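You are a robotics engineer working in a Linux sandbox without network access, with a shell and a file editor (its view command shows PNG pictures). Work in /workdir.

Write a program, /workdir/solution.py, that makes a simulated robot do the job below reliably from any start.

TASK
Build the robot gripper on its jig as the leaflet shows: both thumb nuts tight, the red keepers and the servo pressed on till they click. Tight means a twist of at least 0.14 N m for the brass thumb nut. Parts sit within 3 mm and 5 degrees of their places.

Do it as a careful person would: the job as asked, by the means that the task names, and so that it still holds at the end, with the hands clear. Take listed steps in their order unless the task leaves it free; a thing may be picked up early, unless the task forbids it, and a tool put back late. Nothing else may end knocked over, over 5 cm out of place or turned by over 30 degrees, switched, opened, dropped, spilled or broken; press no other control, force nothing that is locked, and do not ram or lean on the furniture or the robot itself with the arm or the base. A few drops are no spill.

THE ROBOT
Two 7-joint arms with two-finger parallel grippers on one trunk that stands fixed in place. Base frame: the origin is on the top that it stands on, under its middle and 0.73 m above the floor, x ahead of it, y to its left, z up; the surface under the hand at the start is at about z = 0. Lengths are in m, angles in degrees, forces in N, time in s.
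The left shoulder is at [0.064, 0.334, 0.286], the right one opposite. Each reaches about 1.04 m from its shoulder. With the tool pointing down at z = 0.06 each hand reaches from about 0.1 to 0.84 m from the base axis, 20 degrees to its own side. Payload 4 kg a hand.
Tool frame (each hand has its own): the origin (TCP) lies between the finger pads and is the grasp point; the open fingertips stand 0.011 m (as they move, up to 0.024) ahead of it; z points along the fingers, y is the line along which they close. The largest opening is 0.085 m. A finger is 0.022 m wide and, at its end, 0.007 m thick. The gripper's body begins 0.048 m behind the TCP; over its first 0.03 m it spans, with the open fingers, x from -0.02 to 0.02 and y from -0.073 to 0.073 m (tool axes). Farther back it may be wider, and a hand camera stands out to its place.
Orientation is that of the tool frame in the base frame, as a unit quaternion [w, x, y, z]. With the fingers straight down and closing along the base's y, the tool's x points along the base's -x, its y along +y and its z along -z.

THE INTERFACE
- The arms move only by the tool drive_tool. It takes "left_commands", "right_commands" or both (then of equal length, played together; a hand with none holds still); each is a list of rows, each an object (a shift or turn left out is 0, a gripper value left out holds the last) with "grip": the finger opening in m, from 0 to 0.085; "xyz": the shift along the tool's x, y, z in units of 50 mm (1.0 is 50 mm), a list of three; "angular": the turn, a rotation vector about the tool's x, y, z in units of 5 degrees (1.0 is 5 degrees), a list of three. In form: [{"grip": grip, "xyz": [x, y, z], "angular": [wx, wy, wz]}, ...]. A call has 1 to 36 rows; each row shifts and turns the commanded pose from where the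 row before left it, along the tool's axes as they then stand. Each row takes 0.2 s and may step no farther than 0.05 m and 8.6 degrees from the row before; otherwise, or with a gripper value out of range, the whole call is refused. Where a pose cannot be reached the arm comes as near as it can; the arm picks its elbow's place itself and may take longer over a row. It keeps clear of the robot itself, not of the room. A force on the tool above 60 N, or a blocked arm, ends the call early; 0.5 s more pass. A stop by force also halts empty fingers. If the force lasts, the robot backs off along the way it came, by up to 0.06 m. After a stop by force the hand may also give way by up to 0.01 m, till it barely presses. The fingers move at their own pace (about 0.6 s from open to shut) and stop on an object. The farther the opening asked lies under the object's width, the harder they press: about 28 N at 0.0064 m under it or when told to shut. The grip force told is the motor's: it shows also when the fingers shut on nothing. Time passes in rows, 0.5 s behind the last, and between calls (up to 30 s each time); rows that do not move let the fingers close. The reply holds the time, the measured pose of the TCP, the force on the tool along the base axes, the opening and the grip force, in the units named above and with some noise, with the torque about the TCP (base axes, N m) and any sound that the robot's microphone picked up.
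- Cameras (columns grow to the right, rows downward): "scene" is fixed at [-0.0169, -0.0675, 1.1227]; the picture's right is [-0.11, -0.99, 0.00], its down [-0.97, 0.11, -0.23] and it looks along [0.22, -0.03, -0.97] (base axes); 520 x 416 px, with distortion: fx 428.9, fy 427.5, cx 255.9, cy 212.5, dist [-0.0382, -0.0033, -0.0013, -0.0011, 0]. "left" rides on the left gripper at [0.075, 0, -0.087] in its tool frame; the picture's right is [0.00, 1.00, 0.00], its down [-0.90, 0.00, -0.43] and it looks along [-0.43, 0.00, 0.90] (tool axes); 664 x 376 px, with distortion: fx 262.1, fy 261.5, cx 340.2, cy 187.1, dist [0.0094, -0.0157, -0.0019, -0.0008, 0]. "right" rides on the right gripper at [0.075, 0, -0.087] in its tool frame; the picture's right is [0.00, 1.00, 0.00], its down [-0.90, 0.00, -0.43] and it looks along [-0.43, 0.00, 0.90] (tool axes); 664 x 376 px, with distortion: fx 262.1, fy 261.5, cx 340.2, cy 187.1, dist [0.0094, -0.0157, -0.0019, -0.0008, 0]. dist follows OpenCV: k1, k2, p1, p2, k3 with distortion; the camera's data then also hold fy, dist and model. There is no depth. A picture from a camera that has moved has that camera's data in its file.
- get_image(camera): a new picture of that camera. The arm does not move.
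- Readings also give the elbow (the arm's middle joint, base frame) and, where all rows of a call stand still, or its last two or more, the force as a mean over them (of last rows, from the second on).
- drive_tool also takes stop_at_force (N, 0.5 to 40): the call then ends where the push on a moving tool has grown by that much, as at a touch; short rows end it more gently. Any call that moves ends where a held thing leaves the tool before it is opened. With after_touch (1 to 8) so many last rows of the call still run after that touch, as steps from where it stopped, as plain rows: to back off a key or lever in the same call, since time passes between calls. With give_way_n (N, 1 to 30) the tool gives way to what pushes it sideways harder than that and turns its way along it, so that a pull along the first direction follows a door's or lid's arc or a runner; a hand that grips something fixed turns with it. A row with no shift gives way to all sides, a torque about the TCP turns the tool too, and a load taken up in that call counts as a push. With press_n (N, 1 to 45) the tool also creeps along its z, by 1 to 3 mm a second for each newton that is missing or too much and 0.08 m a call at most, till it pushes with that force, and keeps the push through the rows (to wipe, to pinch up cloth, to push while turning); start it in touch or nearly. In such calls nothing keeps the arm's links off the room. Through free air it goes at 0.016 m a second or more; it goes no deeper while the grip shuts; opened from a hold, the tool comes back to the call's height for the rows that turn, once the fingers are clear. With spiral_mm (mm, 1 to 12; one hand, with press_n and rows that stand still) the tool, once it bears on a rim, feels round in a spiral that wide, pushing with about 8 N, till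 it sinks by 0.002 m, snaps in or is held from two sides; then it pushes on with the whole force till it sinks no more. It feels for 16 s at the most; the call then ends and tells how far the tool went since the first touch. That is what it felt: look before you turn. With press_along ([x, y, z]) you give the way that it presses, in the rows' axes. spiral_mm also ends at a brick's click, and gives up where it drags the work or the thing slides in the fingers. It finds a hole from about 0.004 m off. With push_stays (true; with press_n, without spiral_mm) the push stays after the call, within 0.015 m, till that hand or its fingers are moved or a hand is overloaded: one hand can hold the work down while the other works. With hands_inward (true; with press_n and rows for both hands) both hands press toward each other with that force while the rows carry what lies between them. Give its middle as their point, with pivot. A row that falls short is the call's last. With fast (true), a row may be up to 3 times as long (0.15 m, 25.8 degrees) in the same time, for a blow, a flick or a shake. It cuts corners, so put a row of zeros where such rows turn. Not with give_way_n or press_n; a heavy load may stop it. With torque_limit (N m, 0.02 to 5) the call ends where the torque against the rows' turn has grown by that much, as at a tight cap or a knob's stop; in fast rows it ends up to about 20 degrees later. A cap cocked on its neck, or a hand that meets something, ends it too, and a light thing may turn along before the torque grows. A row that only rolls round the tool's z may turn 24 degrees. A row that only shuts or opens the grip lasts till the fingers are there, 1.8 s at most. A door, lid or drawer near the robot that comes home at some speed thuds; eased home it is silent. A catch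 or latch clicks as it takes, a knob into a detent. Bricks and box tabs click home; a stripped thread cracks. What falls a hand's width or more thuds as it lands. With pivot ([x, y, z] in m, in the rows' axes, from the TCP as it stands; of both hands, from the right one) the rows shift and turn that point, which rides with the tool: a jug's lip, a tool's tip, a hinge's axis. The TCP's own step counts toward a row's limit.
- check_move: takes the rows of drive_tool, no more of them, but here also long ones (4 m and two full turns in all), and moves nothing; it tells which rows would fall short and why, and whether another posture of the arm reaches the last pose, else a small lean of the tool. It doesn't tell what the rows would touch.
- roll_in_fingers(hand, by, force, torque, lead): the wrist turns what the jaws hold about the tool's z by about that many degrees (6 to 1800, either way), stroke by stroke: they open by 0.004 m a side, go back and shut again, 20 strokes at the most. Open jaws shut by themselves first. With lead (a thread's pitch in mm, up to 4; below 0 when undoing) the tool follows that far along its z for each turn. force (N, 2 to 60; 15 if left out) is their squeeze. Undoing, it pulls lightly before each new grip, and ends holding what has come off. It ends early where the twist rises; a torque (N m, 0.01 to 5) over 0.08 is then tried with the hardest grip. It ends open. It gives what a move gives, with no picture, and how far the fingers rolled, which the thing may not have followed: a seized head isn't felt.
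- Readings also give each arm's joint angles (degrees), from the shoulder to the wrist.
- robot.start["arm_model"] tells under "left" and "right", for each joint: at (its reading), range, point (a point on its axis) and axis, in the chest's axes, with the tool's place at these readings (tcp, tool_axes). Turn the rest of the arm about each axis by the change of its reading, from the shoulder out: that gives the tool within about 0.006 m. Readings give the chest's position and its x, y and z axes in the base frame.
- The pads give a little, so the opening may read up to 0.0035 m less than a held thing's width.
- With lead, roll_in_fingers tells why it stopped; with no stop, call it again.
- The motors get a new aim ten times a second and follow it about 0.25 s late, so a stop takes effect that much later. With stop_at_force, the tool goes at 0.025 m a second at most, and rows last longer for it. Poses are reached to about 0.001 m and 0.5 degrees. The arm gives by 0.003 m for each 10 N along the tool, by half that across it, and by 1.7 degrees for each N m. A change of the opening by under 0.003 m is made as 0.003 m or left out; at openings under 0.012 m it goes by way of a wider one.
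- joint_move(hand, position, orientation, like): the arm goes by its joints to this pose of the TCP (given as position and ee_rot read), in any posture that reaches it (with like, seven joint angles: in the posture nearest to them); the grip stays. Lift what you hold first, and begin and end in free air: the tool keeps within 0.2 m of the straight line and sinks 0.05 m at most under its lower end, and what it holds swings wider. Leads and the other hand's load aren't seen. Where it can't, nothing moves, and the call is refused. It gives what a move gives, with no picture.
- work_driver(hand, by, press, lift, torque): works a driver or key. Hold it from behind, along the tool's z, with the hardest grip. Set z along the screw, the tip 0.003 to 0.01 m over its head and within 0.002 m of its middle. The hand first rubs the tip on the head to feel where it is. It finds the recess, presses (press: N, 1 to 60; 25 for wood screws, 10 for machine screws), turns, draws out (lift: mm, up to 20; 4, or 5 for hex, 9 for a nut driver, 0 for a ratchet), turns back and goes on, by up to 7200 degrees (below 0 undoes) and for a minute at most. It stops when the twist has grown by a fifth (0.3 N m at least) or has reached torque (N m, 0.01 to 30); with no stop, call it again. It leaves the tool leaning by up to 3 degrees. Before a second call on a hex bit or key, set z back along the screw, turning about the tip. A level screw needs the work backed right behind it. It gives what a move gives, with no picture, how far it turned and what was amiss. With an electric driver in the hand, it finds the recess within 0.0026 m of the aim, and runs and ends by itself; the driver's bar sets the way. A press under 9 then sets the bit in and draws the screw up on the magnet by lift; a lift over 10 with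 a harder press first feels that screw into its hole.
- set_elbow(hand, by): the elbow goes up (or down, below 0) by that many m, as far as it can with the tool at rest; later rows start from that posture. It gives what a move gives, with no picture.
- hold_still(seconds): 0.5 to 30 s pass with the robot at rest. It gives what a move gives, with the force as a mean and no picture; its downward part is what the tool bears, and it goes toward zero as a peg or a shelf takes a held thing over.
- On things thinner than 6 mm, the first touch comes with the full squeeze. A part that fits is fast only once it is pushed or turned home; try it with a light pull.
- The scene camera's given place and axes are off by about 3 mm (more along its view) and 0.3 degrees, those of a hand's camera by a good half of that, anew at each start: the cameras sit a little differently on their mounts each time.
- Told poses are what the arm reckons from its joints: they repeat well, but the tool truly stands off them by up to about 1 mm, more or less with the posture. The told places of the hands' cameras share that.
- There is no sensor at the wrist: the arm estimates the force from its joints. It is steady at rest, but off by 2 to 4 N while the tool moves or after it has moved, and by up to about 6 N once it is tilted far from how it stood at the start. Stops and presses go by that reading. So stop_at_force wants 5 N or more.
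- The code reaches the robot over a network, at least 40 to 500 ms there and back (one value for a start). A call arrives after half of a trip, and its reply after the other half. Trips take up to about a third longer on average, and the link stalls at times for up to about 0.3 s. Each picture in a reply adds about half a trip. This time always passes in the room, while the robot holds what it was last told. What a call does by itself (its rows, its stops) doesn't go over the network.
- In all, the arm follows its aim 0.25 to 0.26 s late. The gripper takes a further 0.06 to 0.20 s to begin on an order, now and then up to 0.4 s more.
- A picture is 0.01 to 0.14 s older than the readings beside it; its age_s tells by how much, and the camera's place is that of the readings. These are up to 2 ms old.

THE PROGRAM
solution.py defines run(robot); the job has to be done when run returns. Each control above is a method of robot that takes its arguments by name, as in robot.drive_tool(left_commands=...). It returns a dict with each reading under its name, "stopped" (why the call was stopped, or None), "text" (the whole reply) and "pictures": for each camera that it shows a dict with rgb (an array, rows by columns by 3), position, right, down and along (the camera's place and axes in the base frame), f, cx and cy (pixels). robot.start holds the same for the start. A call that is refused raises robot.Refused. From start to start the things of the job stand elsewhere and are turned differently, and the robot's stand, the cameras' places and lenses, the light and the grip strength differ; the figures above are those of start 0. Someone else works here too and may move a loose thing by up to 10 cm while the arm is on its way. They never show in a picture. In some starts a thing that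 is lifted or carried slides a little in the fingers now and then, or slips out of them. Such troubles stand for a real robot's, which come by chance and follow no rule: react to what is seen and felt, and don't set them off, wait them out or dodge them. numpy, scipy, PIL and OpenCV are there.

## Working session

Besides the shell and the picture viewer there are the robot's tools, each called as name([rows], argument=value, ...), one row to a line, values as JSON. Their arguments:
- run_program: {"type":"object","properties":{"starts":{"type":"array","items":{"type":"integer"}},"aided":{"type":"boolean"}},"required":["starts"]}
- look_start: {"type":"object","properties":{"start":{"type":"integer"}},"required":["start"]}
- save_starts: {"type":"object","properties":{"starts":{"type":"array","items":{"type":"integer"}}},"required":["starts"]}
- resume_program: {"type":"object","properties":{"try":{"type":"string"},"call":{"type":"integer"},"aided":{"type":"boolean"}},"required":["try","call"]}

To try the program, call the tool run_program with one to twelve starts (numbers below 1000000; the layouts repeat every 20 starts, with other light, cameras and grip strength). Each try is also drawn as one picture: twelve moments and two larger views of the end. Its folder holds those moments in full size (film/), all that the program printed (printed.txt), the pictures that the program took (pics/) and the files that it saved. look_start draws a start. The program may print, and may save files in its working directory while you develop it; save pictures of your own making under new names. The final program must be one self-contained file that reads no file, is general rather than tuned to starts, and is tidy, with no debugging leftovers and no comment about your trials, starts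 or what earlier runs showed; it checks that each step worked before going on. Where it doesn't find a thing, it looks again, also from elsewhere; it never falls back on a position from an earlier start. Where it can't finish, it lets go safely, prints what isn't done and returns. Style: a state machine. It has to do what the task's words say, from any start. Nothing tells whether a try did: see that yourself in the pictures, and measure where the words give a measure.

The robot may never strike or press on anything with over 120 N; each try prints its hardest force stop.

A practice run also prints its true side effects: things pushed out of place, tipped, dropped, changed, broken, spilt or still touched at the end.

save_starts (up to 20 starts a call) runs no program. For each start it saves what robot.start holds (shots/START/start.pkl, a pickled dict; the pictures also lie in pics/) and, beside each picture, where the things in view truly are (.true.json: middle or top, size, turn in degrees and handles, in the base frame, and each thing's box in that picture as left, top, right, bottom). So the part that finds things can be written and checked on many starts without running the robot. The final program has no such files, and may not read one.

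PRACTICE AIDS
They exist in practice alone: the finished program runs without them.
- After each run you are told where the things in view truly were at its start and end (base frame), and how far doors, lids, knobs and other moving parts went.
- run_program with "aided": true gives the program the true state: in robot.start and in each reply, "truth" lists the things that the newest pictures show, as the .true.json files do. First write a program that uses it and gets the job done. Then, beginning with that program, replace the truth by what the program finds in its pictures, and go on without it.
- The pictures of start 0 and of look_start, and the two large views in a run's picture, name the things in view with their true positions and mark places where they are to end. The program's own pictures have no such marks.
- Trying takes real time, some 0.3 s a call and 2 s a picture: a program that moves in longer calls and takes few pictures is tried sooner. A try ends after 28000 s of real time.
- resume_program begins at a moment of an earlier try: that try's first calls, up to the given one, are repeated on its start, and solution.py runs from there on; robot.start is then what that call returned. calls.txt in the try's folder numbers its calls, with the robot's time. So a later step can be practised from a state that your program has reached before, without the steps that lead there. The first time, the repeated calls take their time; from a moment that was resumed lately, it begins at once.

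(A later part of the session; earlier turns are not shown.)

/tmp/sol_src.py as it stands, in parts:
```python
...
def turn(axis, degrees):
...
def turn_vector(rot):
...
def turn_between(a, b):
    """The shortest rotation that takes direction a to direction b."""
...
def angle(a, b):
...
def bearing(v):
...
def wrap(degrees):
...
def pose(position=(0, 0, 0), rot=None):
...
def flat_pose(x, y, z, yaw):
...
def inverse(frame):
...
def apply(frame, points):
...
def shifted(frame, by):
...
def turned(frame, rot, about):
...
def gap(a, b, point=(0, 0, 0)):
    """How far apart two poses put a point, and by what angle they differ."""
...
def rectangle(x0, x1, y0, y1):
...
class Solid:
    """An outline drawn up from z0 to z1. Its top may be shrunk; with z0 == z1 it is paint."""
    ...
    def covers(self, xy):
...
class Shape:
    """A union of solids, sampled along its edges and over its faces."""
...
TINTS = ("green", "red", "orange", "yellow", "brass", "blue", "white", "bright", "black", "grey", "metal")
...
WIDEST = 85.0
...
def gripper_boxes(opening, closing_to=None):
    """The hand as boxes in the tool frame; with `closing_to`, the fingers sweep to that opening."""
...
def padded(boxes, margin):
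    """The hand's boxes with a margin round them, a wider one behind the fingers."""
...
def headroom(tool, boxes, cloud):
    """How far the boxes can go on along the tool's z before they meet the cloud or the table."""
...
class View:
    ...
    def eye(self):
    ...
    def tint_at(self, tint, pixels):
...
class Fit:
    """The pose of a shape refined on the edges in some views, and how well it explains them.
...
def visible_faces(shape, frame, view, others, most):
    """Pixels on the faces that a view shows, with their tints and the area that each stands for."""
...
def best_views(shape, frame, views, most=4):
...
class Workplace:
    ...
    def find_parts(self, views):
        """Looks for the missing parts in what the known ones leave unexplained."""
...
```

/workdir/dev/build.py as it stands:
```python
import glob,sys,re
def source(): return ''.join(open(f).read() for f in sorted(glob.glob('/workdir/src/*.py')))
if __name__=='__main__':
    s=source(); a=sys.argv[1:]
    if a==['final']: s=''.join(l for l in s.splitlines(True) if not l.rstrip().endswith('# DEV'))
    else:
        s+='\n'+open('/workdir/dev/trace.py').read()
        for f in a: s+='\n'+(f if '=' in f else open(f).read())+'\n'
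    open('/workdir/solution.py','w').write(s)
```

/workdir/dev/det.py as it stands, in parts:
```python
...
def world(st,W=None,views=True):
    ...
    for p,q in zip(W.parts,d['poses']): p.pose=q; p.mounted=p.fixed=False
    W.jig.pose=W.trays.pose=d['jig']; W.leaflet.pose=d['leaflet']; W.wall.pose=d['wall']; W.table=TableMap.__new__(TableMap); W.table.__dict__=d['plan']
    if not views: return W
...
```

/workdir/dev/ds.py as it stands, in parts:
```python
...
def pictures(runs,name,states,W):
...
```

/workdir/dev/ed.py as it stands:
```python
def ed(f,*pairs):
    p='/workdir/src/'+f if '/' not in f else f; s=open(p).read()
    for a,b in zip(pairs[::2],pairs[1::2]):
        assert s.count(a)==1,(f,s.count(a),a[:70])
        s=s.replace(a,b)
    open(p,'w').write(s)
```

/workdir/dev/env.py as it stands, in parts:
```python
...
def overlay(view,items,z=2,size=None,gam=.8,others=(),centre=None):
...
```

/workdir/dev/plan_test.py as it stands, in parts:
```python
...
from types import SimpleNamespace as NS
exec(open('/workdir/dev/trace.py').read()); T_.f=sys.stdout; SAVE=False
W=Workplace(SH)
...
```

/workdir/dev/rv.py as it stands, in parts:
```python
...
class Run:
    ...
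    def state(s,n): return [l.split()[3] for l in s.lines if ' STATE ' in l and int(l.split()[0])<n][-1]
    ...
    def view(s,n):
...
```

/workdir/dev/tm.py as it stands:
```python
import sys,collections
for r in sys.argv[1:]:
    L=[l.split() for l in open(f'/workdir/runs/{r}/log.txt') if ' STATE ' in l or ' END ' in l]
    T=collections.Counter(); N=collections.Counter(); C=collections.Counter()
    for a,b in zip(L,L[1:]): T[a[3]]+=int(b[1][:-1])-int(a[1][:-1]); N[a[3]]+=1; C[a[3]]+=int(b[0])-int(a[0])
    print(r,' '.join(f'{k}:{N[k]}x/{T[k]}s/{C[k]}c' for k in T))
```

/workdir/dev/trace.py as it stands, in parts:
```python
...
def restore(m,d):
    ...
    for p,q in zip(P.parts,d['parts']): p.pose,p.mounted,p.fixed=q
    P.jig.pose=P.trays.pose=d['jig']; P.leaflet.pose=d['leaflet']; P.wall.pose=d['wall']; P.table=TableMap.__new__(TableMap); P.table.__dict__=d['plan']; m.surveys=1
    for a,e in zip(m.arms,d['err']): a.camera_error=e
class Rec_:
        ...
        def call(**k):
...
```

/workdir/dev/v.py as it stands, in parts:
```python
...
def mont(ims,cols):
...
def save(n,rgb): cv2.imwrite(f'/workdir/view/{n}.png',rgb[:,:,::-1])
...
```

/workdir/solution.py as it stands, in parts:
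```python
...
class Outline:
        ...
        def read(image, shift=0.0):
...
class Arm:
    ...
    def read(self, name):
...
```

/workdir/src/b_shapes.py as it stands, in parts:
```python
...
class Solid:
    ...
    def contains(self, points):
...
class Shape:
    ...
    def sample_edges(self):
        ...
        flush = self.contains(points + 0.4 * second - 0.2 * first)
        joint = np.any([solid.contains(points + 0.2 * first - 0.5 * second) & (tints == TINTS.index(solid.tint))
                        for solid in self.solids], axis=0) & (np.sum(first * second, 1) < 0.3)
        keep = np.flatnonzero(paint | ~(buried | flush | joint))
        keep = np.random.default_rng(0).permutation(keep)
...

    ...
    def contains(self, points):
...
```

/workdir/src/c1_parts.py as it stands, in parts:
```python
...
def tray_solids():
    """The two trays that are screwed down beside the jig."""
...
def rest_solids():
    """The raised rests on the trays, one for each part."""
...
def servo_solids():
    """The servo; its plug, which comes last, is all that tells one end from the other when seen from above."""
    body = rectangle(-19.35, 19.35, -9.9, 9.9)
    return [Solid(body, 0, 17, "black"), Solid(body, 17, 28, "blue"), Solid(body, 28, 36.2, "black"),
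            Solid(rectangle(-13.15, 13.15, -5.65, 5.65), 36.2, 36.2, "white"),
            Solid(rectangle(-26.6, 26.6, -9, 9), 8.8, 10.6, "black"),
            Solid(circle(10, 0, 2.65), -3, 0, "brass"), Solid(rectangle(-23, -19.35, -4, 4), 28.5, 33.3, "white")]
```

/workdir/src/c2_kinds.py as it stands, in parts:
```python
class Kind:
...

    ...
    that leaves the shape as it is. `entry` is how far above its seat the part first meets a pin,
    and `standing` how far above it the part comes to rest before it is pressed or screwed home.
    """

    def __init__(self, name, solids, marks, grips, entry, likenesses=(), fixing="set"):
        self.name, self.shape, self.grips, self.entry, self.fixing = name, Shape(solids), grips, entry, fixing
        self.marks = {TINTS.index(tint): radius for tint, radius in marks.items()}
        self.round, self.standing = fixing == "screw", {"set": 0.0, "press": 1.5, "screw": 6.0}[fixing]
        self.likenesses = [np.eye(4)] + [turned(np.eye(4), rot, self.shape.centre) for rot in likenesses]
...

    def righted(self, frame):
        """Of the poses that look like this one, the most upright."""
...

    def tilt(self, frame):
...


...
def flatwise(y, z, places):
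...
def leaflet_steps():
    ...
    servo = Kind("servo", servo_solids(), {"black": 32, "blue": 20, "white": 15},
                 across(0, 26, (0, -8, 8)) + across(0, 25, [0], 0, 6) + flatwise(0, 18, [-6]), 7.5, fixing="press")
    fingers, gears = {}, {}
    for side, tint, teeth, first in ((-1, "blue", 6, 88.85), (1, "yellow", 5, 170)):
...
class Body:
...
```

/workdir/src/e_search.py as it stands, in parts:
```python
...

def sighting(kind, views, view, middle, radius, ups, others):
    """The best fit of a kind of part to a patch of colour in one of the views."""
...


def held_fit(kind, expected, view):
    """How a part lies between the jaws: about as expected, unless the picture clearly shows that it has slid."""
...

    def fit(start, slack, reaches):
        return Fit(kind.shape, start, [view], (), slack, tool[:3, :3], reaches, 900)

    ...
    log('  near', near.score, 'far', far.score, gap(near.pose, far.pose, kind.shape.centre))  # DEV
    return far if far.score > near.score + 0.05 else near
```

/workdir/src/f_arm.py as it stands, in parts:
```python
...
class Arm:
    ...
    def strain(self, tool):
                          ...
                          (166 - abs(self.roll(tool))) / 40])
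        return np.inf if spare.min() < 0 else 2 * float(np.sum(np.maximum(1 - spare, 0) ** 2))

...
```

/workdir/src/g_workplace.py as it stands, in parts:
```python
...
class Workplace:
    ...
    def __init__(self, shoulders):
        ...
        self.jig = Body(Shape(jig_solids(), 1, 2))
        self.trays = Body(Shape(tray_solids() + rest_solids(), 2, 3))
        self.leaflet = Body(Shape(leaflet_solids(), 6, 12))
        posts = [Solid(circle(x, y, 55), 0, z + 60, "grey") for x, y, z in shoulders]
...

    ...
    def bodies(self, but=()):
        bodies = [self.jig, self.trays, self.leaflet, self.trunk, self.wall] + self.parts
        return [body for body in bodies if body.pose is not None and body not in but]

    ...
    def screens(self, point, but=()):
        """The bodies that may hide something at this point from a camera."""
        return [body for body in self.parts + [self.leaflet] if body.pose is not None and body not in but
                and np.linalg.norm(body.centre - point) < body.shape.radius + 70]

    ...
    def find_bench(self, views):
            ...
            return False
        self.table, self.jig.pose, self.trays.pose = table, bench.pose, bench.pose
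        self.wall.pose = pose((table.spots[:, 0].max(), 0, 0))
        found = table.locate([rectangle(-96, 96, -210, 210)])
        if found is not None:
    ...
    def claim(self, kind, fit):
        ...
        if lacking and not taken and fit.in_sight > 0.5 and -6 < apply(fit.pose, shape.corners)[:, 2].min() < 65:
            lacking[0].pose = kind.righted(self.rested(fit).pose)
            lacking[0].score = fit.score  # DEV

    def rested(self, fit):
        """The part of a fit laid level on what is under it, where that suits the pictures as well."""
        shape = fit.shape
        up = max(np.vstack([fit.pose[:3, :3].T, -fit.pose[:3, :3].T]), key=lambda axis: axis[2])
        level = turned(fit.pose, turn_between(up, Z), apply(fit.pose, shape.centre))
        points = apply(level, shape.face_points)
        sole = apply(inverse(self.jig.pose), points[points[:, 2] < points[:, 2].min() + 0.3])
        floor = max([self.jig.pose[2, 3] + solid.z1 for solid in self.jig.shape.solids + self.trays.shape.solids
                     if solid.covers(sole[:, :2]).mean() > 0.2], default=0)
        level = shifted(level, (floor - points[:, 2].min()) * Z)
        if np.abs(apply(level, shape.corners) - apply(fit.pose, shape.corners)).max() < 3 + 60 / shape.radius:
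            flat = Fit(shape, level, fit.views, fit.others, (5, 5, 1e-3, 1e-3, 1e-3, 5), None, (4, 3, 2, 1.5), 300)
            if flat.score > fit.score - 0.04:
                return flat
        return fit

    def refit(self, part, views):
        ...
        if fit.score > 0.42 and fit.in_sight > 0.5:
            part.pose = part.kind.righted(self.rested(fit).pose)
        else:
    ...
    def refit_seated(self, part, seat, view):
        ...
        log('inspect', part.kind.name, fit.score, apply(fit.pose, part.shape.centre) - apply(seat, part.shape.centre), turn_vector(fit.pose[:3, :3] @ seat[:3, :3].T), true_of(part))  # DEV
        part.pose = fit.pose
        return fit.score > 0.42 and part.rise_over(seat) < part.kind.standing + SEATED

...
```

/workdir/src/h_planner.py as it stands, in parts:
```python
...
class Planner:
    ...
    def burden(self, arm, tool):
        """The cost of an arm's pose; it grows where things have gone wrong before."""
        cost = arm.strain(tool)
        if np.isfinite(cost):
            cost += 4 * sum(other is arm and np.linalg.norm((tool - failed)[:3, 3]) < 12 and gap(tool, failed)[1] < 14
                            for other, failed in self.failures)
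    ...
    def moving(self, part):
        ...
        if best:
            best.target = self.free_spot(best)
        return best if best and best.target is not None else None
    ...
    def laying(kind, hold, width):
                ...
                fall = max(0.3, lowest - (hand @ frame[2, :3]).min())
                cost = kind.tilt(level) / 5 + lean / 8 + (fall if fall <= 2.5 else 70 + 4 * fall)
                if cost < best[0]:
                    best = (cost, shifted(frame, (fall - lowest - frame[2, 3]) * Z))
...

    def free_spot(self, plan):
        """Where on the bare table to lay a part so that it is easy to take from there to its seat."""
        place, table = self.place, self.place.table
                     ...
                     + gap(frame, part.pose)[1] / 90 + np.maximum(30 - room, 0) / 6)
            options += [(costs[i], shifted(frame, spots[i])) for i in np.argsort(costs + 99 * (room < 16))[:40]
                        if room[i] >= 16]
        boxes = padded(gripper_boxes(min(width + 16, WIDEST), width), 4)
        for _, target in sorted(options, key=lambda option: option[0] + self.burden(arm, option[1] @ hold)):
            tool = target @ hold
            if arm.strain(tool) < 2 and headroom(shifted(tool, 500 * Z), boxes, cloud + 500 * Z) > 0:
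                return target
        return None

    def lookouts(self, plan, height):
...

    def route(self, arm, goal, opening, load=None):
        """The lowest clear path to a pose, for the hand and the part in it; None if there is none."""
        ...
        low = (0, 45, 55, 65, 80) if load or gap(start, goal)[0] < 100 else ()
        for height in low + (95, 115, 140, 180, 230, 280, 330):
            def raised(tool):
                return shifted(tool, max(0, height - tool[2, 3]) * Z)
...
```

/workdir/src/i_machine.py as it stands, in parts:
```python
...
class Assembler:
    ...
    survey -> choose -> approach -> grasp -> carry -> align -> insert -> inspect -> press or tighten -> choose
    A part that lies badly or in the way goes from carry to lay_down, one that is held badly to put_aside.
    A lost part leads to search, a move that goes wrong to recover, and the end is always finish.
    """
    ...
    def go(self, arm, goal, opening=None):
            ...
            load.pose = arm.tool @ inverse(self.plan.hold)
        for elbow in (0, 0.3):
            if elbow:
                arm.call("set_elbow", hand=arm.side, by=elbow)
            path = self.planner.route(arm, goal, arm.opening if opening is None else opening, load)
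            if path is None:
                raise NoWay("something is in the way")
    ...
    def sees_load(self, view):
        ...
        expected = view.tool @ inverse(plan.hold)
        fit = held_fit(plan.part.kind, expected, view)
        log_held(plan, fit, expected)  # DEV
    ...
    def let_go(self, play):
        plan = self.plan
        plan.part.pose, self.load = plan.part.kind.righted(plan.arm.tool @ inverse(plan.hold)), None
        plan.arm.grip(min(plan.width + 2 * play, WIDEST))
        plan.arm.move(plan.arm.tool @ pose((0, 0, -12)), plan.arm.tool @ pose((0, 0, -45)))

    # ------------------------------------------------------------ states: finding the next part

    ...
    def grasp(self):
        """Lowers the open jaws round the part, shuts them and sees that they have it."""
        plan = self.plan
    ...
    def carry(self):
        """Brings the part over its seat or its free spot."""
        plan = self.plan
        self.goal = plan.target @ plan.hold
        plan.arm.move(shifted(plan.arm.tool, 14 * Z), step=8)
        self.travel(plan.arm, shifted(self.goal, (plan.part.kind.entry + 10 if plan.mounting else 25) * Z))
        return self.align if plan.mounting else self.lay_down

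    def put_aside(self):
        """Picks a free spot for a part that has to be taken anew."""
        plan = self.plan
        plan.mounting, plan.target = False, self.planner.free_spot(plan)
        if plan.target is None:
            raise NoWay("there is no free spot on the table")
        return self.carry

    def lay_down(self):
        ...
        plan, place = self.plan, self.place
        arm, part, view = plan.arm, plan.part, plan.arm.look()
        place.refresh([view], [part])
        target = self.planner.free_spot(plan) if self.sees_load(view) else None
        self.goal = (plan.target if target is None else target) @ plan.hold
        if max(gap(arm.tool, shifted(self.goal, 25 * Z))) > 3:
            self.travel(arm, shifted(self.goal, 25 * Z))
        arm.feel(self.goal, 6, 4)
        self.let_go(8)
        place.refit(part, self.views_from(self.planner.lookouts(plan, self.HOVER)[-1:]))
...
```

```bash
cd /workdir/dev; python3 - <<'E'
from ed import ed
ed('c1_parts.py','Solid(body, 0, 17, "black"), Solid(body, 17, 28, "blue"), Solid(body, 28, 36.2, "black")','Solid(body, 0, 15.8, "black"), Solid(body, 15.8, 27.2, "blue"), Solid(body, 27.2, 36.1, "black")',
'rectangle(-13.15, 13.15, -5.65, 5.65), 36.2, 36.2','rectangle(-13.2, 13.2, -5.65, 5.65), 36.1, 36.1','rectangle(-26.6, 26.6, -9, 9), 8.8, 10.6','rectangle(-26.5, 26.5, -9, 9), 8.6, 10.1','rectangle(-23, -19.35, -4, 4), 28.5, 33.3','rectangle(-23.4, -19.35, -4.1, 4.1), 28.7, 32.6')
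ed('c2_kinds.py','''    and `standing` how far above it the part comes to rest before it is pressed or screwed home.
''','''    and `standing` how far above it the part comes to rest before it is pressed or screwed home.
    A key is a small feature that alone tells the part's two ends apart.
''','''likenesses=(), fixing="set"):''','''likenesses=(), fixing="set", key=None):''',
'''        self.marks = {TINTS.index(tint): radius for tint, radius in marks.items()}
''','''        self.marks, self.key = {TINTS.index(tint): radius for tint, radius in marks.items()}, key
''',
'''flatwise(0, 18, [-6]), 7.5, fixing="press")''','''flatwise(0, 18, [-6]), 7.5,
                 fixing="press", key=Shape(servo_solids()[-1:], spacing=0.7))''')
ed('c1_parts.py','''    """The servo; its plug, which comes last, is all that tells one end from the other when seen from above."""
''','''    """The servo, with its plug last."""
''')
ed('e_search.py','''def sighting(''','''def keyed(kind, fit):
    """The pose of a fit, turned end for end if the part's key shows at the other end."""
    def support(frame):
        key = Fit(kind.key, frame, fit.views, [*fit.others, Body(kind.shape, frame)],
                  (0.5, 0.5, 0.5, 0.01, 0.01, 0.01), reaches=[2])
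        return (key.edges - 0.45) * key.length

    return max(fit.pose, fit.pose @ flat_pose(0, 0, 0, 180), key=support) if kind.key else fit.pose


def sighting(''',
'def held_fit(kind, expected, view):','def held_fit(kind, expected, view, others):','[view], (), slack, tool','[view], others, slack, tool','near.score + 0.05','near.score + 0.1')
ed('g_workplace.py','''        self.trays = Body(Shape(tray_solids() + rest_solids(), 2, 3))
''','''        self.trays, self.rests = Body(Shape(tray_solids(), 2, 3)), Body(Shape(rest_solids(), 1, 3))
''','[self.jig, self.trays, self.leaflet,','[self.jig, self.trays, self.rests, self.leaflet,',
'''self.parts + [self.leaflet] if body.pose is not None and body not in but
''','''self.parts + [self.rests, self.leaflet] if body.pose is not None and body not in but
''',
'''        self.table, self.jig.pose, self.trays.pose = table, bench.pose, bench.pose
        self.wall.pose = pose((table.spots[:, 0].max(), 0, 0))
''','''        self.jig.pose = self.trays.pose = self.rests.pose = bench.pose
        self.table, self.wall.pose = table, pose((table.spots[:, 0].max(), 0, 0))
''',
'kind.righted(self.rested(fit).pose)\n            lacking','kind.righted(keyed(kind, self.rested(fit)))\n            lacking',
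'part.kind.righted(self.rested(fit).pose)','part.kind.righted(keyed(part.kind, self.rested(fit)))',
'''        part.pose = fit.pose
        return fit.score''','''        part.pose = keyed(part.kind, fit)
        return fit.score''',
'''        """The part of a fit laid level on what is under it, where that suits the pictures as well."""
        shape = fit.shape
''','''        """The part of a fit laid level on what is under it, where it can stand so and that suits the pictures."""
        shape, centre = fit.shape, apply(fit.pose, fit.shape.centre)
''',
'''        level = turned(fit.pose, turn_between(up, Z), apply(fit.pose, shape.centre))
        points = apply(level, shape.face_points)
        sole = apply(inverse(self.jig.pose), points[points[:, 2] < points[:, 2].min() + 0.3])
        floor = max([self.jig.pose[2, 3] + solid.z1 for solid in self.jig.shape.solids + self.trays.shape.solids
                     if solid.covers(sole[:, :2]).mean() > 0.2], default=0)
        level = shifted(level, (floor - points[:, 2].min()) * Z)
        if np.abs(apply(level, shape.corners) - apply(fit.pose, shape.corners)).max() < 3 + 60 / shape.radius:
            flat = Fit(shape, level, fit.views, fit.others, (5, 5, 1e-3, 1e-3, 1e-3, 5), None, (4, 3, 2, 1.5), 300)
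            if flat.score > fit.score - 0.04:
                return flat
        return fit
''','''        level = turned(fit.pose, turn_between(up, Z), centre)
        points = apply(level, shape.face_points)
        sole = points[points[:, 2] < points[:, 2].min() + 0.3]
        if cv2.pointPolygonTest(cv2.convexHull(np.float32(sole[:, :2])), centre[:2], True) < -1.5:
            return fit
        under = apply(inverse(self.jig.pose), sole)[:, :2]
        floor = max([body.pose[2, 3] + solid.z1 for body in (self.jig, self.trays, self.rests)
                     for solid in body.shape.solids if solid.covers(under).mean() > 0.2], default=0)
        sight = centre - np.mean([view.eye[:3, 3] for view in fit.views], axis=0)
        level = shifted(level, sight / sight[2] * (floor - points[:, 2].min()))
        props = np.vstack([body.cloud for body in (self.jig, self.trays, *fit.others)])
        propped = cKDTree(props[props[:, 2] > floor + 1.5]).query(apply(fit.pose, shape.cloud))[0].min() < 3.5
        if np.abs(apply(level, shape.corners) - apply(fit.pose, shape.corners)).max() < 3 + 120 / shape.radius:
            flat = Fit(shape, level, fit.views, fit.others, (5, 5, 1e-3, 1e-3, 1e-3, 5), None, (4, 3, 2, 1.5), 300)
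            if flat.score > fit.score - (0.04 if propped else 0.1):
                return flat
        return fit
''')
ed('f_arm.py','2 * float(np.sum(np.maximum(1 - spare, 0) ** 2))','3 * float(np.sum(np.maximum(1 - spare, 0) ** 2))')
ed('h_planner.py','''        """The cost of an arm's pose; it grows where things have gone wrong before."""
        cost = arm.strain(tool)
        if np.isfinite(cost):
''','''        """The cost of an arm's pose; it grows near the rest of the robot and where things have gone wrong before."""
        cost = arm.strain(tool)
        if np.isfinite(cost):
            wrist = apply(tool, (0, 0, -arm.HAND))[:2]
            cost += max(0, 260 - np.hypot(*wrist), 290 - np.hypot(*(wrist - arm.shoulder[:2] * [1, -1]))) / 15
''',
'''                cost = kind.tilt(level) / 5 + lean / 8 + (fall if fall <= 2.5 else 70 + 4 * fall)
''','''                cost = (kind.tilt(level) / 5 + lean / 8 + ((angle(pointing, -Z) - lean) / 30) ** 2
                        + (fall if fall <= 2.5 else 70 + 4 * fall))
''',
'''            best.target = self.free_spot(best)''','''            best.target = next(self.free_spots(best), None)''',
'''    def free_spot(self, plan):
        """Where on the bare table to lay a part so that it is easy to take from there to its seat."""''',
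'''    def free_spots(self, plan):
        """Poses on the bare table, the best first and no two alike, from which a part is easy to take to its seat."""''',
'''            options += [(costs[i], shifted(frame, spots[i])) for i in np.argsort(costs + 99 * (room < 16))[:40]
                        if room[i] >= 16]
        boxes = padded(gripper_boxes(min(width + 16, WIDEST), width), 4)
        for _, target in sorted(options, key=lambda option: option[0] + self.burden(arm, option[1] @ hold)):
            tool = target @ hold
            if arm.strain(tool) < 2 and headroom(shifted(tool, 500 * Z), boxes, cloud + 500 * Z) > 0:
                return target
        return None
''','''            order = np.argsort(costs + 99 * (room < 16))[:np.sum(room >= 16)]
            for i in order[np.sort(np.unique(np.round(spots[order] / 48), axis=0, return_index=True)[1])][:50]:
                target = shifted(frame, spots[i])
                options.append((costs[i] + 2 * self.burden(arm, target @ hold), target))
        boxes, offered = gripper_boxes(min(width + 16, WIDEST), width), []
        for cost, target in sorted(options, key=lambda option: option[0]):
            lifted = shifted(target @ hold, 500 * Z)
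            if (cost < np.inf and all(max(gap(target, other)) > 55 for other in offered)
                    and headroom(lifted, padded(boxes, 4), cloud + 500 * Z) > 0
                    and headroom(lifted, padded(boxes, 20), cloud[cloud[:, 2] > 70] + 500 * Z) > 0):
                offered.append(target)
                yield target
''',
'''    def route(self, arm, goal, opening, load=None):''','''    def route(self, arm, goal, opening, load, lowest):''',
'''        for height in low + (95, 115, 140, 180, 230, 280, 330):
''','''        for height in (level for level in low + (95, 115, 140, 180, 230, 280) if level >= lowest):
''')
ed('i_machine.py','''        for elbow in (0, 0.3):
            if elbow:
                arm.call("set_elbow", hand=arm.side, by=elbow)
            path = self.planner.route(arm, goal, arm.opening if opening is None else opening, load)
''','''        for elbow, lowest in ((0, 0), (0.3, 0), (0, 140)):
            if elbow:
                arm.call("set_elbow", hand=arm.side, by=elbow)
            path = self.planner.route(arm, goal, arm.opening if opening is None else opening, load, lowest)
''',
'held_fit(plan.part.kind, expected, view)','held_fit(plan.part.kind, expected, view, self.place.screens(expected[:3, 3], [plan.part]))',
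'''    A part that lies badly or in the way goes from carry to lay_down, one that is held badly to put_aside.
''','''    A part that lies badly or in the way, or that is held badly, goes by put_aside and lay_down instead.
''',
'''        """Lowers the open jaws round the part, shuts them and sees that they have it."""''','''        """Lowers the open jaws round the part, shuts them, sees that they have it and lifts it."""''',
'''                self.load = plan.part
                return self.carry
''','''                self.load = plan.part
                if arm.feel(shifted(arm.tool, 14 * Z), 20, 7) < 4:
                    return self.carry if plan.mounting else self.put_aside
                self.load = None
''',
'''        """Brings the part over its seat or its free spot."""
        plan = self.plan
        self.goal = plan.target @ plan.hold
        plan.arm.move(shifted(plan.arm.tool, 14 * Z), step=8)
        self.travel(plan.arm, shifted(self.goal, (plan.part.kind.entry + 10 if plan.mounting else 25) * Z))
        return self.align if plan.mounting else self.lay_down

    def put_aside(self):
        """Picks a free spot for a part that has to be taken anew."""
        plan = self.plan
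        plan.mounting, plan.target = False, self.planner.free_spot(plan)
        if plan.target is None:
            raise NoWay("there is no free spot on the table")
        return self.carry
''','''        """Brings the part over its seat."""
        plan = self.plan
        self.goal = plan.target @ plan.hold
        self.travel(plan.arm, shifted(self.goal, (plan.part.kind.entry + 10) * Z))
        return self.align

    def put_aside(self):
        """Brings the part over a free spot on the table."""
        plan = self.plan
        for target in itertools.islice(self.planner.free_spots(plan), 15):
            plan.target, self.goal = target, target @ plan.hold
            with contextlib.suppress(NoWay):
                self.travel(plan.arm, shifted(self.goal, 25 * Z))
                return self.lay_down
        raise NoWay("there is no free spot on the table")
''',
'''        arm, part, view = plan.arm, plan.part, plan.arm.look()
        place.refresh([view], [part])
        target = self.planner.free_spot(plan) if self.sees_load(view) else None
        self.goal = (plan.target if target is None else target) @ plan.hold
        if max(gap(arm.tool, shifted(self.goal, 25 * Z))) > 3:
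            self.travel(arm, shifted(self.goal, 25 * Z))
        arm.feel(self.goal, 6, 4)
''','''        arm, part = plan.arm, plan.part
        self.sees_load(arm.look())
        meant, landing = Body(part.shape, plan.target), Body(part.shape, self.goal @ inverse(plan.hold))
        if np.abs(landing.cloud - meant.cloud).max() > 6 and plan.misses < 5:
            plan.misses += 1
            return self.put_aside
        arm.feel(shifted(self.goal, (meant.cloud[:, 2].min() - landing.cloud[:, 2].min()) * Z), 6, 4)
''')
ed('/workdir/dev/rv.py',"W.jig.pose=W.trays.pose=","W.jig.pose=W.trays.pose=W.rests.pose=")
ed('/workdir/dev/det.py',"W.jig.pose=W.trays.pose=","W.jig.pose=W.trays.pose=W.rests.pose=")
ed('/workdir/dev/trace.py',"P.jig.pose=P.trays.pose=","P.jig.pose=P.trays.pose=P.rests.pose=")
E
cat > both.sh <<'E'
cd /workdir/dev; timeout 570 python3 - 0 1 2 3 4 5 6 7 8 9 < $1 > /tmp/o0 2>&1 & timeout 570 python3 - 10 11 12 13 14 15 16 17 18 19 < $1 > /tmp/o1 2>&1; wait; cat /tmp/o0 /tmp/o1 | grep -v ^models
E
sh both.sh det3.py
```

```text
0 5+22s leaf [ 2. -2.] -0.2 wall 740 | 78 72 73 90 85 63 67 70 79 81 70 77 85 61
    orange link s0.85 d[-2. -1.  1.] t74/90 at [ 250. -398.   11.]
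1 5+24s leaf [2. 1.] -0.4 wall 688 | 82 64 69 73 83 65 77 67 81 82 70 63 75 64
2 5+24s leaf [3. 0.] 0.1 wall 740 | 74 75 71 79 86 62 66 78 81 82 60 70 70 60
3 4+14s leaf [ 2. -0.] -0.1 wall 688 | 69 75 58 84 90 67 69 75 81 71 63 79 72 63
4 5+43s leaf [2. 0.] 0.2 wall 740 | 76 64 68 73 71 69 59 65 71 74 66 72 69 48
5 5+35s leaf [ 2. -0.] -0.2 wall 740 | 70 78 64 70 78 65 66 60 74 74 62 76 74 44
    red keeper s0.74 d[-2. -1. -0.] t17/0 at [ 268. -376.   17.]
6 4+15s leaf [ 1. -0.] 0.2 wall 736 | 76 63 67 75 86 68 61 72 84 81 67 79 76 63
7 5+21s leaf [1. 0.] 0.2 wall 740 | 73 68 72 85 74 65 66 64 88 83 69 83 75 59
8 5+28s leaf [2. 1.] 0.4 wall 740 | 72 75 70 81 81 55 61 66 70 70 74 72 68 48
    orange link s0.81 d[-0.  1. -1.] t15/0 at [ 259. -185.    8.]
9 5+29s leaf [1. 0.] 0.1 wall 740 | 76 68 63 88 82 67 76 71 73 78 71 74 73 62
10 5+70s leaf [3. 2.] 0.4 wall 692 | 76 61 58 87 86 67 60 62 67 75 59 76 75 41
11 5+31s leaf [2. 1.] 0.2 wall 740 | 74 60 65 84 79 64 70 68 82 75 61 78 73 49
12 4+13s leaf [ 1. -1.] -0.2 wall 740 | 68 60 61 82 78 60 59 61 78 85 62 78 76 60
13 5+20s leaf [1. 0.] -0.2 wall 740 | 78 68 68 78 88 68 65 60 77 80 71 66 66 65
14 5+26s leaf [ 3. -1.] -0.1 wall 740 | 79 74 71 88 89 57 67 69 81 80 60 76 74 46
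15 4+13s leaf [1. 2.] 0.3 wall 736 | 82 70 69 85 80 73 68 58 77 80 66 69 79 58
16 4+30s leaf [3. 1.] -0.4 wall 740 | 82 73 69 79 73 70 71 71 78 78 73 78 73 61
    red keeper s0.78 d[-1.  0.  1.] t16/0 at [ 269. -375.   18.]
17 5+18s leaf [ 2. -1.] -0.3 wall 740 | 74 67 68 88 83 63 64 64 79 84 70 77 68 60
    orange link s0.83 d[-2. -1.  1.] t74/90 at [ 249. -390.   11.]
18 5+41s leaf [2. 1.] -0.0 wall 740 | 81 70 74 80 71 49 57 63 73 75 73 68 61 49
19 5+33s leaf [2. 1.] -0.5 wall 688 | 81 70 71 69 67 53 48 58 74 58 71 65 68 48
```

```bash
cd /workdir/dev; python3 - <<'E'
from det import *
W=None; ims=[]
for st in (4,5,8,10,11,14,18,19,9,16):
    W,vs,tr=world(st,W); p=W.parts[-1]; b=best_views(p.shape,p.pose,vs); f=Fit(p.shape,p.pose,b,W.screens(p.centre,[p]),reaches=(2,))
    t=[x for x in tr if 'servo' in x['name']][0]; o=''
    for tn in ('black','blue','white'):
        a=s=0
        for v in b:
            px,ti,sz=visible_faces(p.shape,f.pose,v,(),400); m=ti==TINTS.index(tn); a+=sz[m].sum(); s+=sz[m]@v.tint_at(ti[m],px[m])
        o+=f' {tn} {a:.0f} {s/max(a,1):.2f}'
    print(st,f'{f.edges:.2f} {f.colour:.2f}',o,'yaw',round(wrap(bearing(p.pose[:3,0])-t['yaw']-180)))
    ims+=[overlay(v,[(p.shape,f.pose)],None,(200,200),.7) for v in (b+b)[:3]]
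save('a',mont(ims,6))
E
```

```text
models 0.6685745716094971
4 0.55 0.80  black 4188 0.79 blue 742 0.72 white 1235 0.88 yaw 0
5 0.51 0.75  black 3333 0.73 blue 289 0.17 white 1240 0.94 yaw 0
8 0.59 0.70  black 3845 0.58 blue 618 0.81 white 1148 0.99 yaw 0
10 0.51 0.65  black 3553 0.61 blue 596 0.19 white 1218 0.98 yaw 0
11 0.57 0.79  black 3896 0.77 blue 590 0.61 white 1248 0.85 yaw 0
14 0.55 0.72  black 3472 0.71 blue 467 0.24 white 1194 0.92 yaw 0
18 0.57 0.75  black 2798 0.66 blue 635 0.98 white 632 0.93 yaw 0
19 0.59 0.60  black 3490 0.57 blue 1200 0.48 white 800 0.97 yaw 0
9 0.64 0.95  black 4431 0.96 blue 1558 0.97 white 79 0.00 yaw 1
16 0.64 0.88  black 4749 0.84 blue 1783 0.97 white 0 0.00 yaw 1
```

View /workdir/view/a.png

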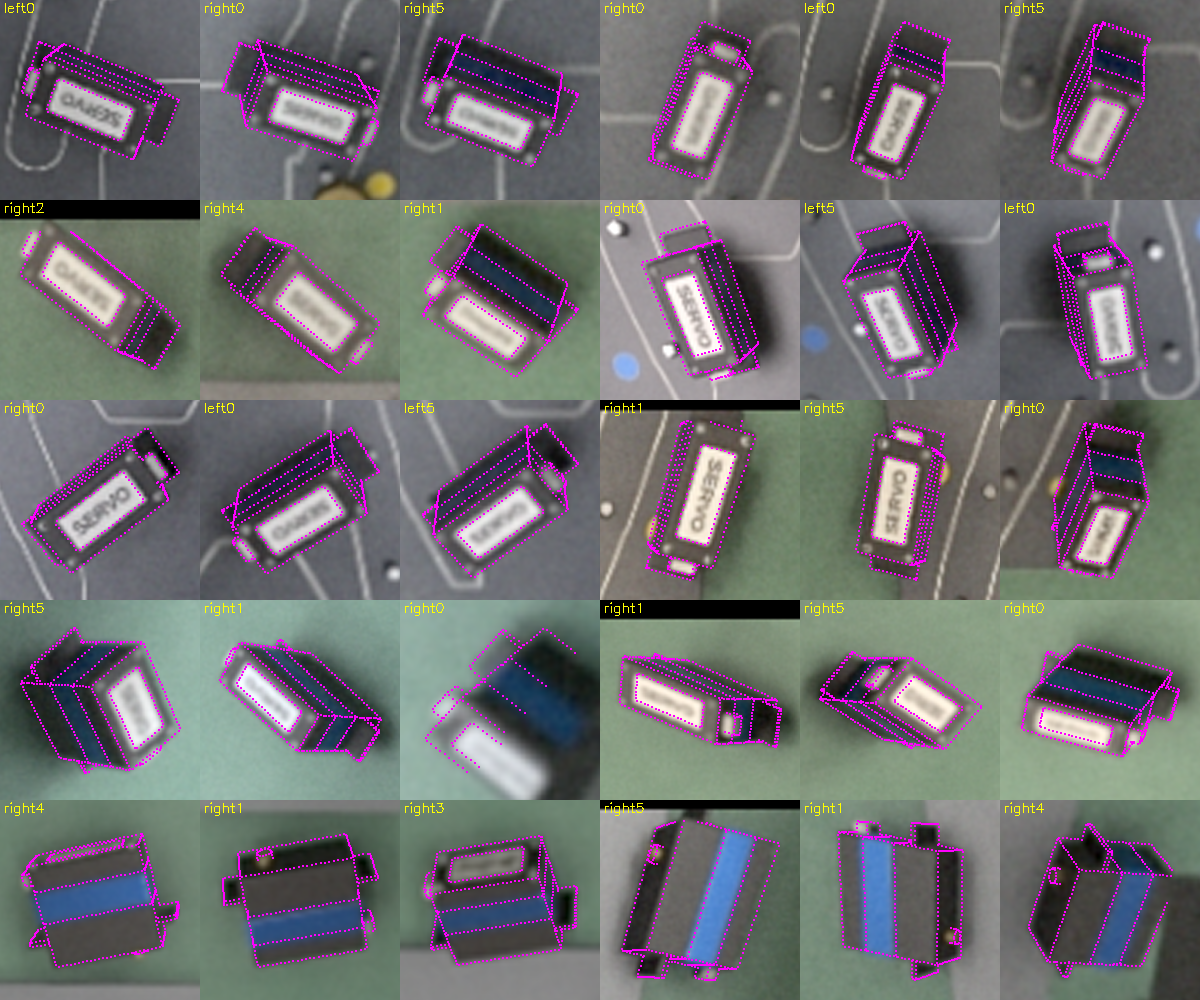

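```bash
cd /workdir/dev; python3 - <<'E'
from ed import ed
ed('b_shapes.py','''        joint = np.any([solid.contains(points + 0.2 * first - 0.5 * second) & (tints == TINTS.index(solid.tint))
                        for solid in self.solids], axis=0) & (np.sum(first * second, 1) < 0.3)
''','''        behind, square = points + 0.2 * first - 0.5 * second, np.sum(first * second, 1) < 0.3
        joint = square & np.any([solid.contains(behind) & ((tints == TINTS.index(solid.tint)) | (first[:, 2] < 0))
                                 for solid in self.solids], axis=0)
''')
ed('c1_parts.py','Solid(body, 27.2, 36.1, "black")','Solid(body, 27.2, 36.1, "metal")')
E
python3 - <<'E'
from det import *
W=None; ims=[]
for st in (4,5,10,14,19,9):
    W,vs,tr=world(st,W); p=W.parts[-1]; p.pose=None; W.find_parts(vs); print(st,p.score)
from ds import *
for name in ('servo','thumb nut'):
  part=[p for p in W.parts if p.kind.name==name][0]; o=[]
  import env; env.log=lambda *a:o.append(f'{a[1]:.2f}/{a[3]:.2f}')
  for v in pictures(['016_start0','016_start1','016_start13','016_start17'],name,('grasp','align'),W):
    t=v.t
    if t is None or t['tilt']>7 or (name!='servo' and t['tilt']>1): continue
    c=1000*np.array(t['centre']); rot=turn(Z,t['yaw']+180)@turn(Y,-6.6*(t['tilt'] in(6,7))); T=pose(c-rot@part.shape.centre,rot)
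    f=held_fit(part.kind,T,v,()); o[-1]+=str(np.round(v.tool[:3,:3].T@(apply(f.pose,part.shape.centre)-c),1))+str(np.round(v.tool[:3,:3].T@turn_vector(f.pose[:3,:3]@T[:3,:3].T)))
  print(name,*o[:22],sep='\n')
E
```

```text
models 0.7095391750335693
4 0.5934237810471642
5 0.5674586539298104
10 0.5512944204859755
14 0.5231211391853322
19 0.5671389517980434
9 0.6112642692671867
servo
0.58/0.57[-0.7 -1.7  0.9][-0.  0.  0.]
0.61/0.60[ 0.1 -2.6 -0.3][-2. -0.  0.]
0.61/0.62[-1.  -1.  -0.4][-0. -1. -0.]
0.59/0.58[-0.5 -1.3 -0.6][-1. -0. -0.]
0.64/0.63[1.1 0.2 0.2][0. 1. 0.]
0.57/0.57[ 1.3  2.5 -0. ][-0. -0. -0.]
0.54/0.57[-0.   1.5  0.7][1. 0. 1.]
0.60/0.59[ 0.4  0.8 -0.1][-0.  1. -0.]
0.48/0.48[-0.5  1.4  0.7][ 0. -0. -0.]
0.48/0.49[-0.1 -0.6  0.8][-0.  1.  0.]
0.59/0.59[0.8 0.3 0.6][-0. -1.  0.]
0.46/0.46[0.6 0.8 0.4][-0.  0.  0.]
0.55/0.56[1.2 0.9 0.8][-0. -0.  1.]
0.52/0.52[-0.2  0.4  0.7][ 1. -0.  0.]
0.55/0.55[0.7 0.7 0.7][-0. -0.  1.]
0.49/0.49[0.8 1.1 0.4][0. 0. 0.]
0.54/0.55[0.2 0.5 0.9][0. 0. 0.]
0.51/0.52[0.7 0.1 0.5][ 0. -0.  1.]
0.56/0.56[-0.1  0.6  0.3][ 0. -0.  1.]
0.49/0.47[0.6 0.9 0.6][ 1. -0.  0.]
0.57/0.58[0.5 0.2 0.4][-1.  0.  0.]
0.50/0.51[0.9 0.5 0.5][1. 0. 0.]
thumb nut
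0.53/0.52[ 0.2 -0.6 -0.3][-0. -1.  0.]
0.53/0.67[-5.2 -0.8  1.8][ -0. -26.   0.]
0.68/0.69[-0.3 -1.1 -0.4][-0.  0. -0.]
0.71/0.71[-1.2 -1.  -0. ][0. 1. 0.]
0.67/0.67[-0.1 -1.1  0. ][-0.  0.  0.]
0.67/0.67[-0.1 -0.3  0. ][1. 1. 0.]
0.62/0.63[-1.4  1.3 -0.4][0. 0. 0.]
0.82/0.82[-0.4  1.8 -0. ][ 0.  0. -0.]
0.72/0.76[0.3 1.5 0.4][0. 0. 0.]
0.69/0.69[-1.7  0.9 -0.3][-0. -0.  0.]
0.61/0.61[-1.5  1.4 -0.2][ 1. -0. -0.]
0.68/0.68[0.4 0.4 0.2][ 0. -0.  0.]
0.69/0.69[0.2 1.1 0.2][0. 0. 0.]
0.57/0.59[-0.1  1.1  0.2][ 1.  0. -0.]
0.64/0.64[0.4 1.1 0.4][ 0.  0. -0.]
0.60/0.62[0.9 0.7 0.3][ 0. -1.  0.]
0.63/0.65[-1.1  0.2 -0.2][0. 0. 0.]
0.77/0.77[-2.8  1.2 -0.5][ 1.  1. -0.]
0.74/0.74[0.5 0.6 0.2][-1.  0.  0.]
0.49/0.51[ 0.7 -0.2  0.1][-1. -0.  0.]
```

```bash
cd /workdir/dev; sh both.sh plan_test.py
```

```text
0: (mv yellow g t0>0 c2) (mv thumb nu t0>0 c1) l8 (mv thumb nu t0>0 c1) r5 l3 r3 (mv orange l t74>90 c29) (mv orange l t90>27 c17) r1 r5 r5 l3 r1 r3 r7 r1 r2 (mv servo t8>0 c5) r2 16s
1: (mv blue-dot t0>0 c2) (mv palm pla t17>0 c6) l5 (mv thumb nu t0>0 c1) l4 (mv wrist st t2>0 c1) l2 (mv orange l t0>0 c9) l8 r7 l6 (mv yellow g t0>0 c5) r6 l4 (mv red keep t0>0 c7) r7 (mv red keep t83>27 c17) r1 r3 r1 r2 r2 34s
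2: r3 l7 (mv thumb nu t0>0 c1) l3 r8 (mv orange l t90>24 c18) r1 l5 r9 l5 r3 r4 l2 r1 r2 l1 16s
3: (mv thumb nu t25>0 c2) (mv cover pl t0>0 c4) (mv blue-dot t0>0 c1) r11 (mv wrist st t2>0 c6) l5 (mv yellow-d t4>3 c5) l2 l12 r5 r7 r4 l4 r10 r6 l2 r1 l2 l12 11s
4: (mv servo t7>0 c2) (mv palm pla t8>3 c6) l11 l13 (mv thumb nu t0>0 c1) (mv yellow-d t0>0 c7) l0 r3 r1 l3 r4 l1 (mv red keep t41>6 c11) r1 (mv red keep t0>0 c9) l3 r4 l6 r2 r2 27s
5: (mv servo t6>0 c2) (mv blue-dot t0>0 c1) l8 l3 l3 r5 (mv orange l t80>27 c21) r2 l3 r5 (mv cover pl t8>3 c3) r2 r8 r2 r6 l5 (mv thumb nu t0>0 c5) l11 l1 35s
6: (mv wrist st t5>0 c3) (mv yellow g t19>0 c3) l8 (mv thumb nu t0>0 c1) (mv blue-dot t0>0 c6) r9 l2 l3 r6 r4 l4 r1 l1 l1 l9 l0 l2 l13 18s
7: (mv wrist st t2>0 c2) (mv thumb nu t0>0 c1) (mv palm pla t3>0 c8) r11 l2 l2 (mv orange l t11>0 c8) l5 (mv orange l t90>24 c18) r1 l4 r4 l1 r2 r2 l3 r0 l2 r2 28s
8: (mv wrist st t2>0 c1) r7 l2 (mv thumb nu t0>0 c1) l3 l1 (mv orange l t15>0 c7) l0 l4 r8 l2 r2 l9 l2 r1 l3 r7 16s
9: (mv yellow g t0>0 c3) (mv thumb nu t14>0 c1) l14 l1 l2 (mv orange l t7>0 c9) l1 r1 r4 l4 l9 l6 l3 l3 r5 l7 (mv servo t90>0 c14) r2 29s
10: (mv wrist st t6>0 c3) (mv servo t6>0 c1) (mv cover pl t5>3 c3) (mv palm pla t0>0 c2) r9 (mv blue-dot t3>0 c3) l7 (mv yellow-d t87>90 c27) (mv yellow-d t90>15 c25) l1 (mv orange l t11>0 c10) r2 (mv orange l t90>24 c16) r2 r7 r12 l4 l13 l6 r13 (mv thumb nu t0>0 c5) r9 l3 r2 29s
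11: (mv yellow g t0>0 c3) (mv servo t7>0 c1) l2 l2 l2 l3 l3 l4 l5 (mv wrist st t10>3 c9) l6 l5 l8 l4 r1 r3 r2 6s
12: (mv yellow g t0>0 c2) (mv blue-dot t0>0 c1) l8 l2 (mv thumb nu t0>0 c1) l8 r3 r8 l3 r4 l2 r6 r3 l3 r1 r2 r2 7s
13: (mv cover pl t0>0 c1) l7 (mv wrist st t33>3 c17) l1 l2 (mv orange l t0>0 c9) r3 r3 r4 (mv yellow g t0>0 c2) r3 r10 l7 l3 l2 l5 l13 r2 18s
14: (mv thumb nu t0>0 c1) l3 l7 (mv servo t7>0 c1) l2 r7 r2 r5 l13 r1 r3 r2 l8 r0 r3 l1 6s
15: (mv yellow-d t0>0 c2) l5 l2 r0 (mv orange l t10>0 c8) r1 l1 l4 l6 l5 l8 l4 l8 r3 r3 (mv servo t7>0 c6) l11 14s
16: (mv cover pl t0>0 c2) l3 l1 l2 r2 r12 l4 r5 l4 r3 r2 r1 r1 l3 (mv servo t98>3 c21) l9 9s
17: (mv cover pl t1>0 c2) l2 l4 l3 (mv orange l t0>0 c10) r1 (mv orange l t74>90 c29) (mv orange l t90>24 c17) r1 l5 r10 r7 r2 r3 r3 r1 l5 (mv servo t6>0 c14) l6 41s
18: l8 l2 l5 (mv orange l t14>0 c6) l1 l5 l4 r8 (mv wrist st t33>6 c9) r1 r2 r3 l2 r1 r6 l9 34s
19: (mv cover pl t6>3 c3) (mv yellow g t0>0 c1) l7 l6 l2 (mv orange l t47>6 c11) r3 r7 l6 r4 l4 l7 l10 l3 l4 r4 l10 15s
```

```bash
cd /workdir; sed -i 's/near.score + 0.1 /near.score + 0.15 /' src/e_search.py; grep -n "near.score + " src/e_search.py; python3 dev/build.py LADDER=0.3; python3 -m pyflakes solution.py 2>/dev/null | head; python3 -c "import ast;ast.parse(open('/workdir/solution.py').read())"
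```

```text
201:    return far if far.score > near.score + 0.15 else near
```

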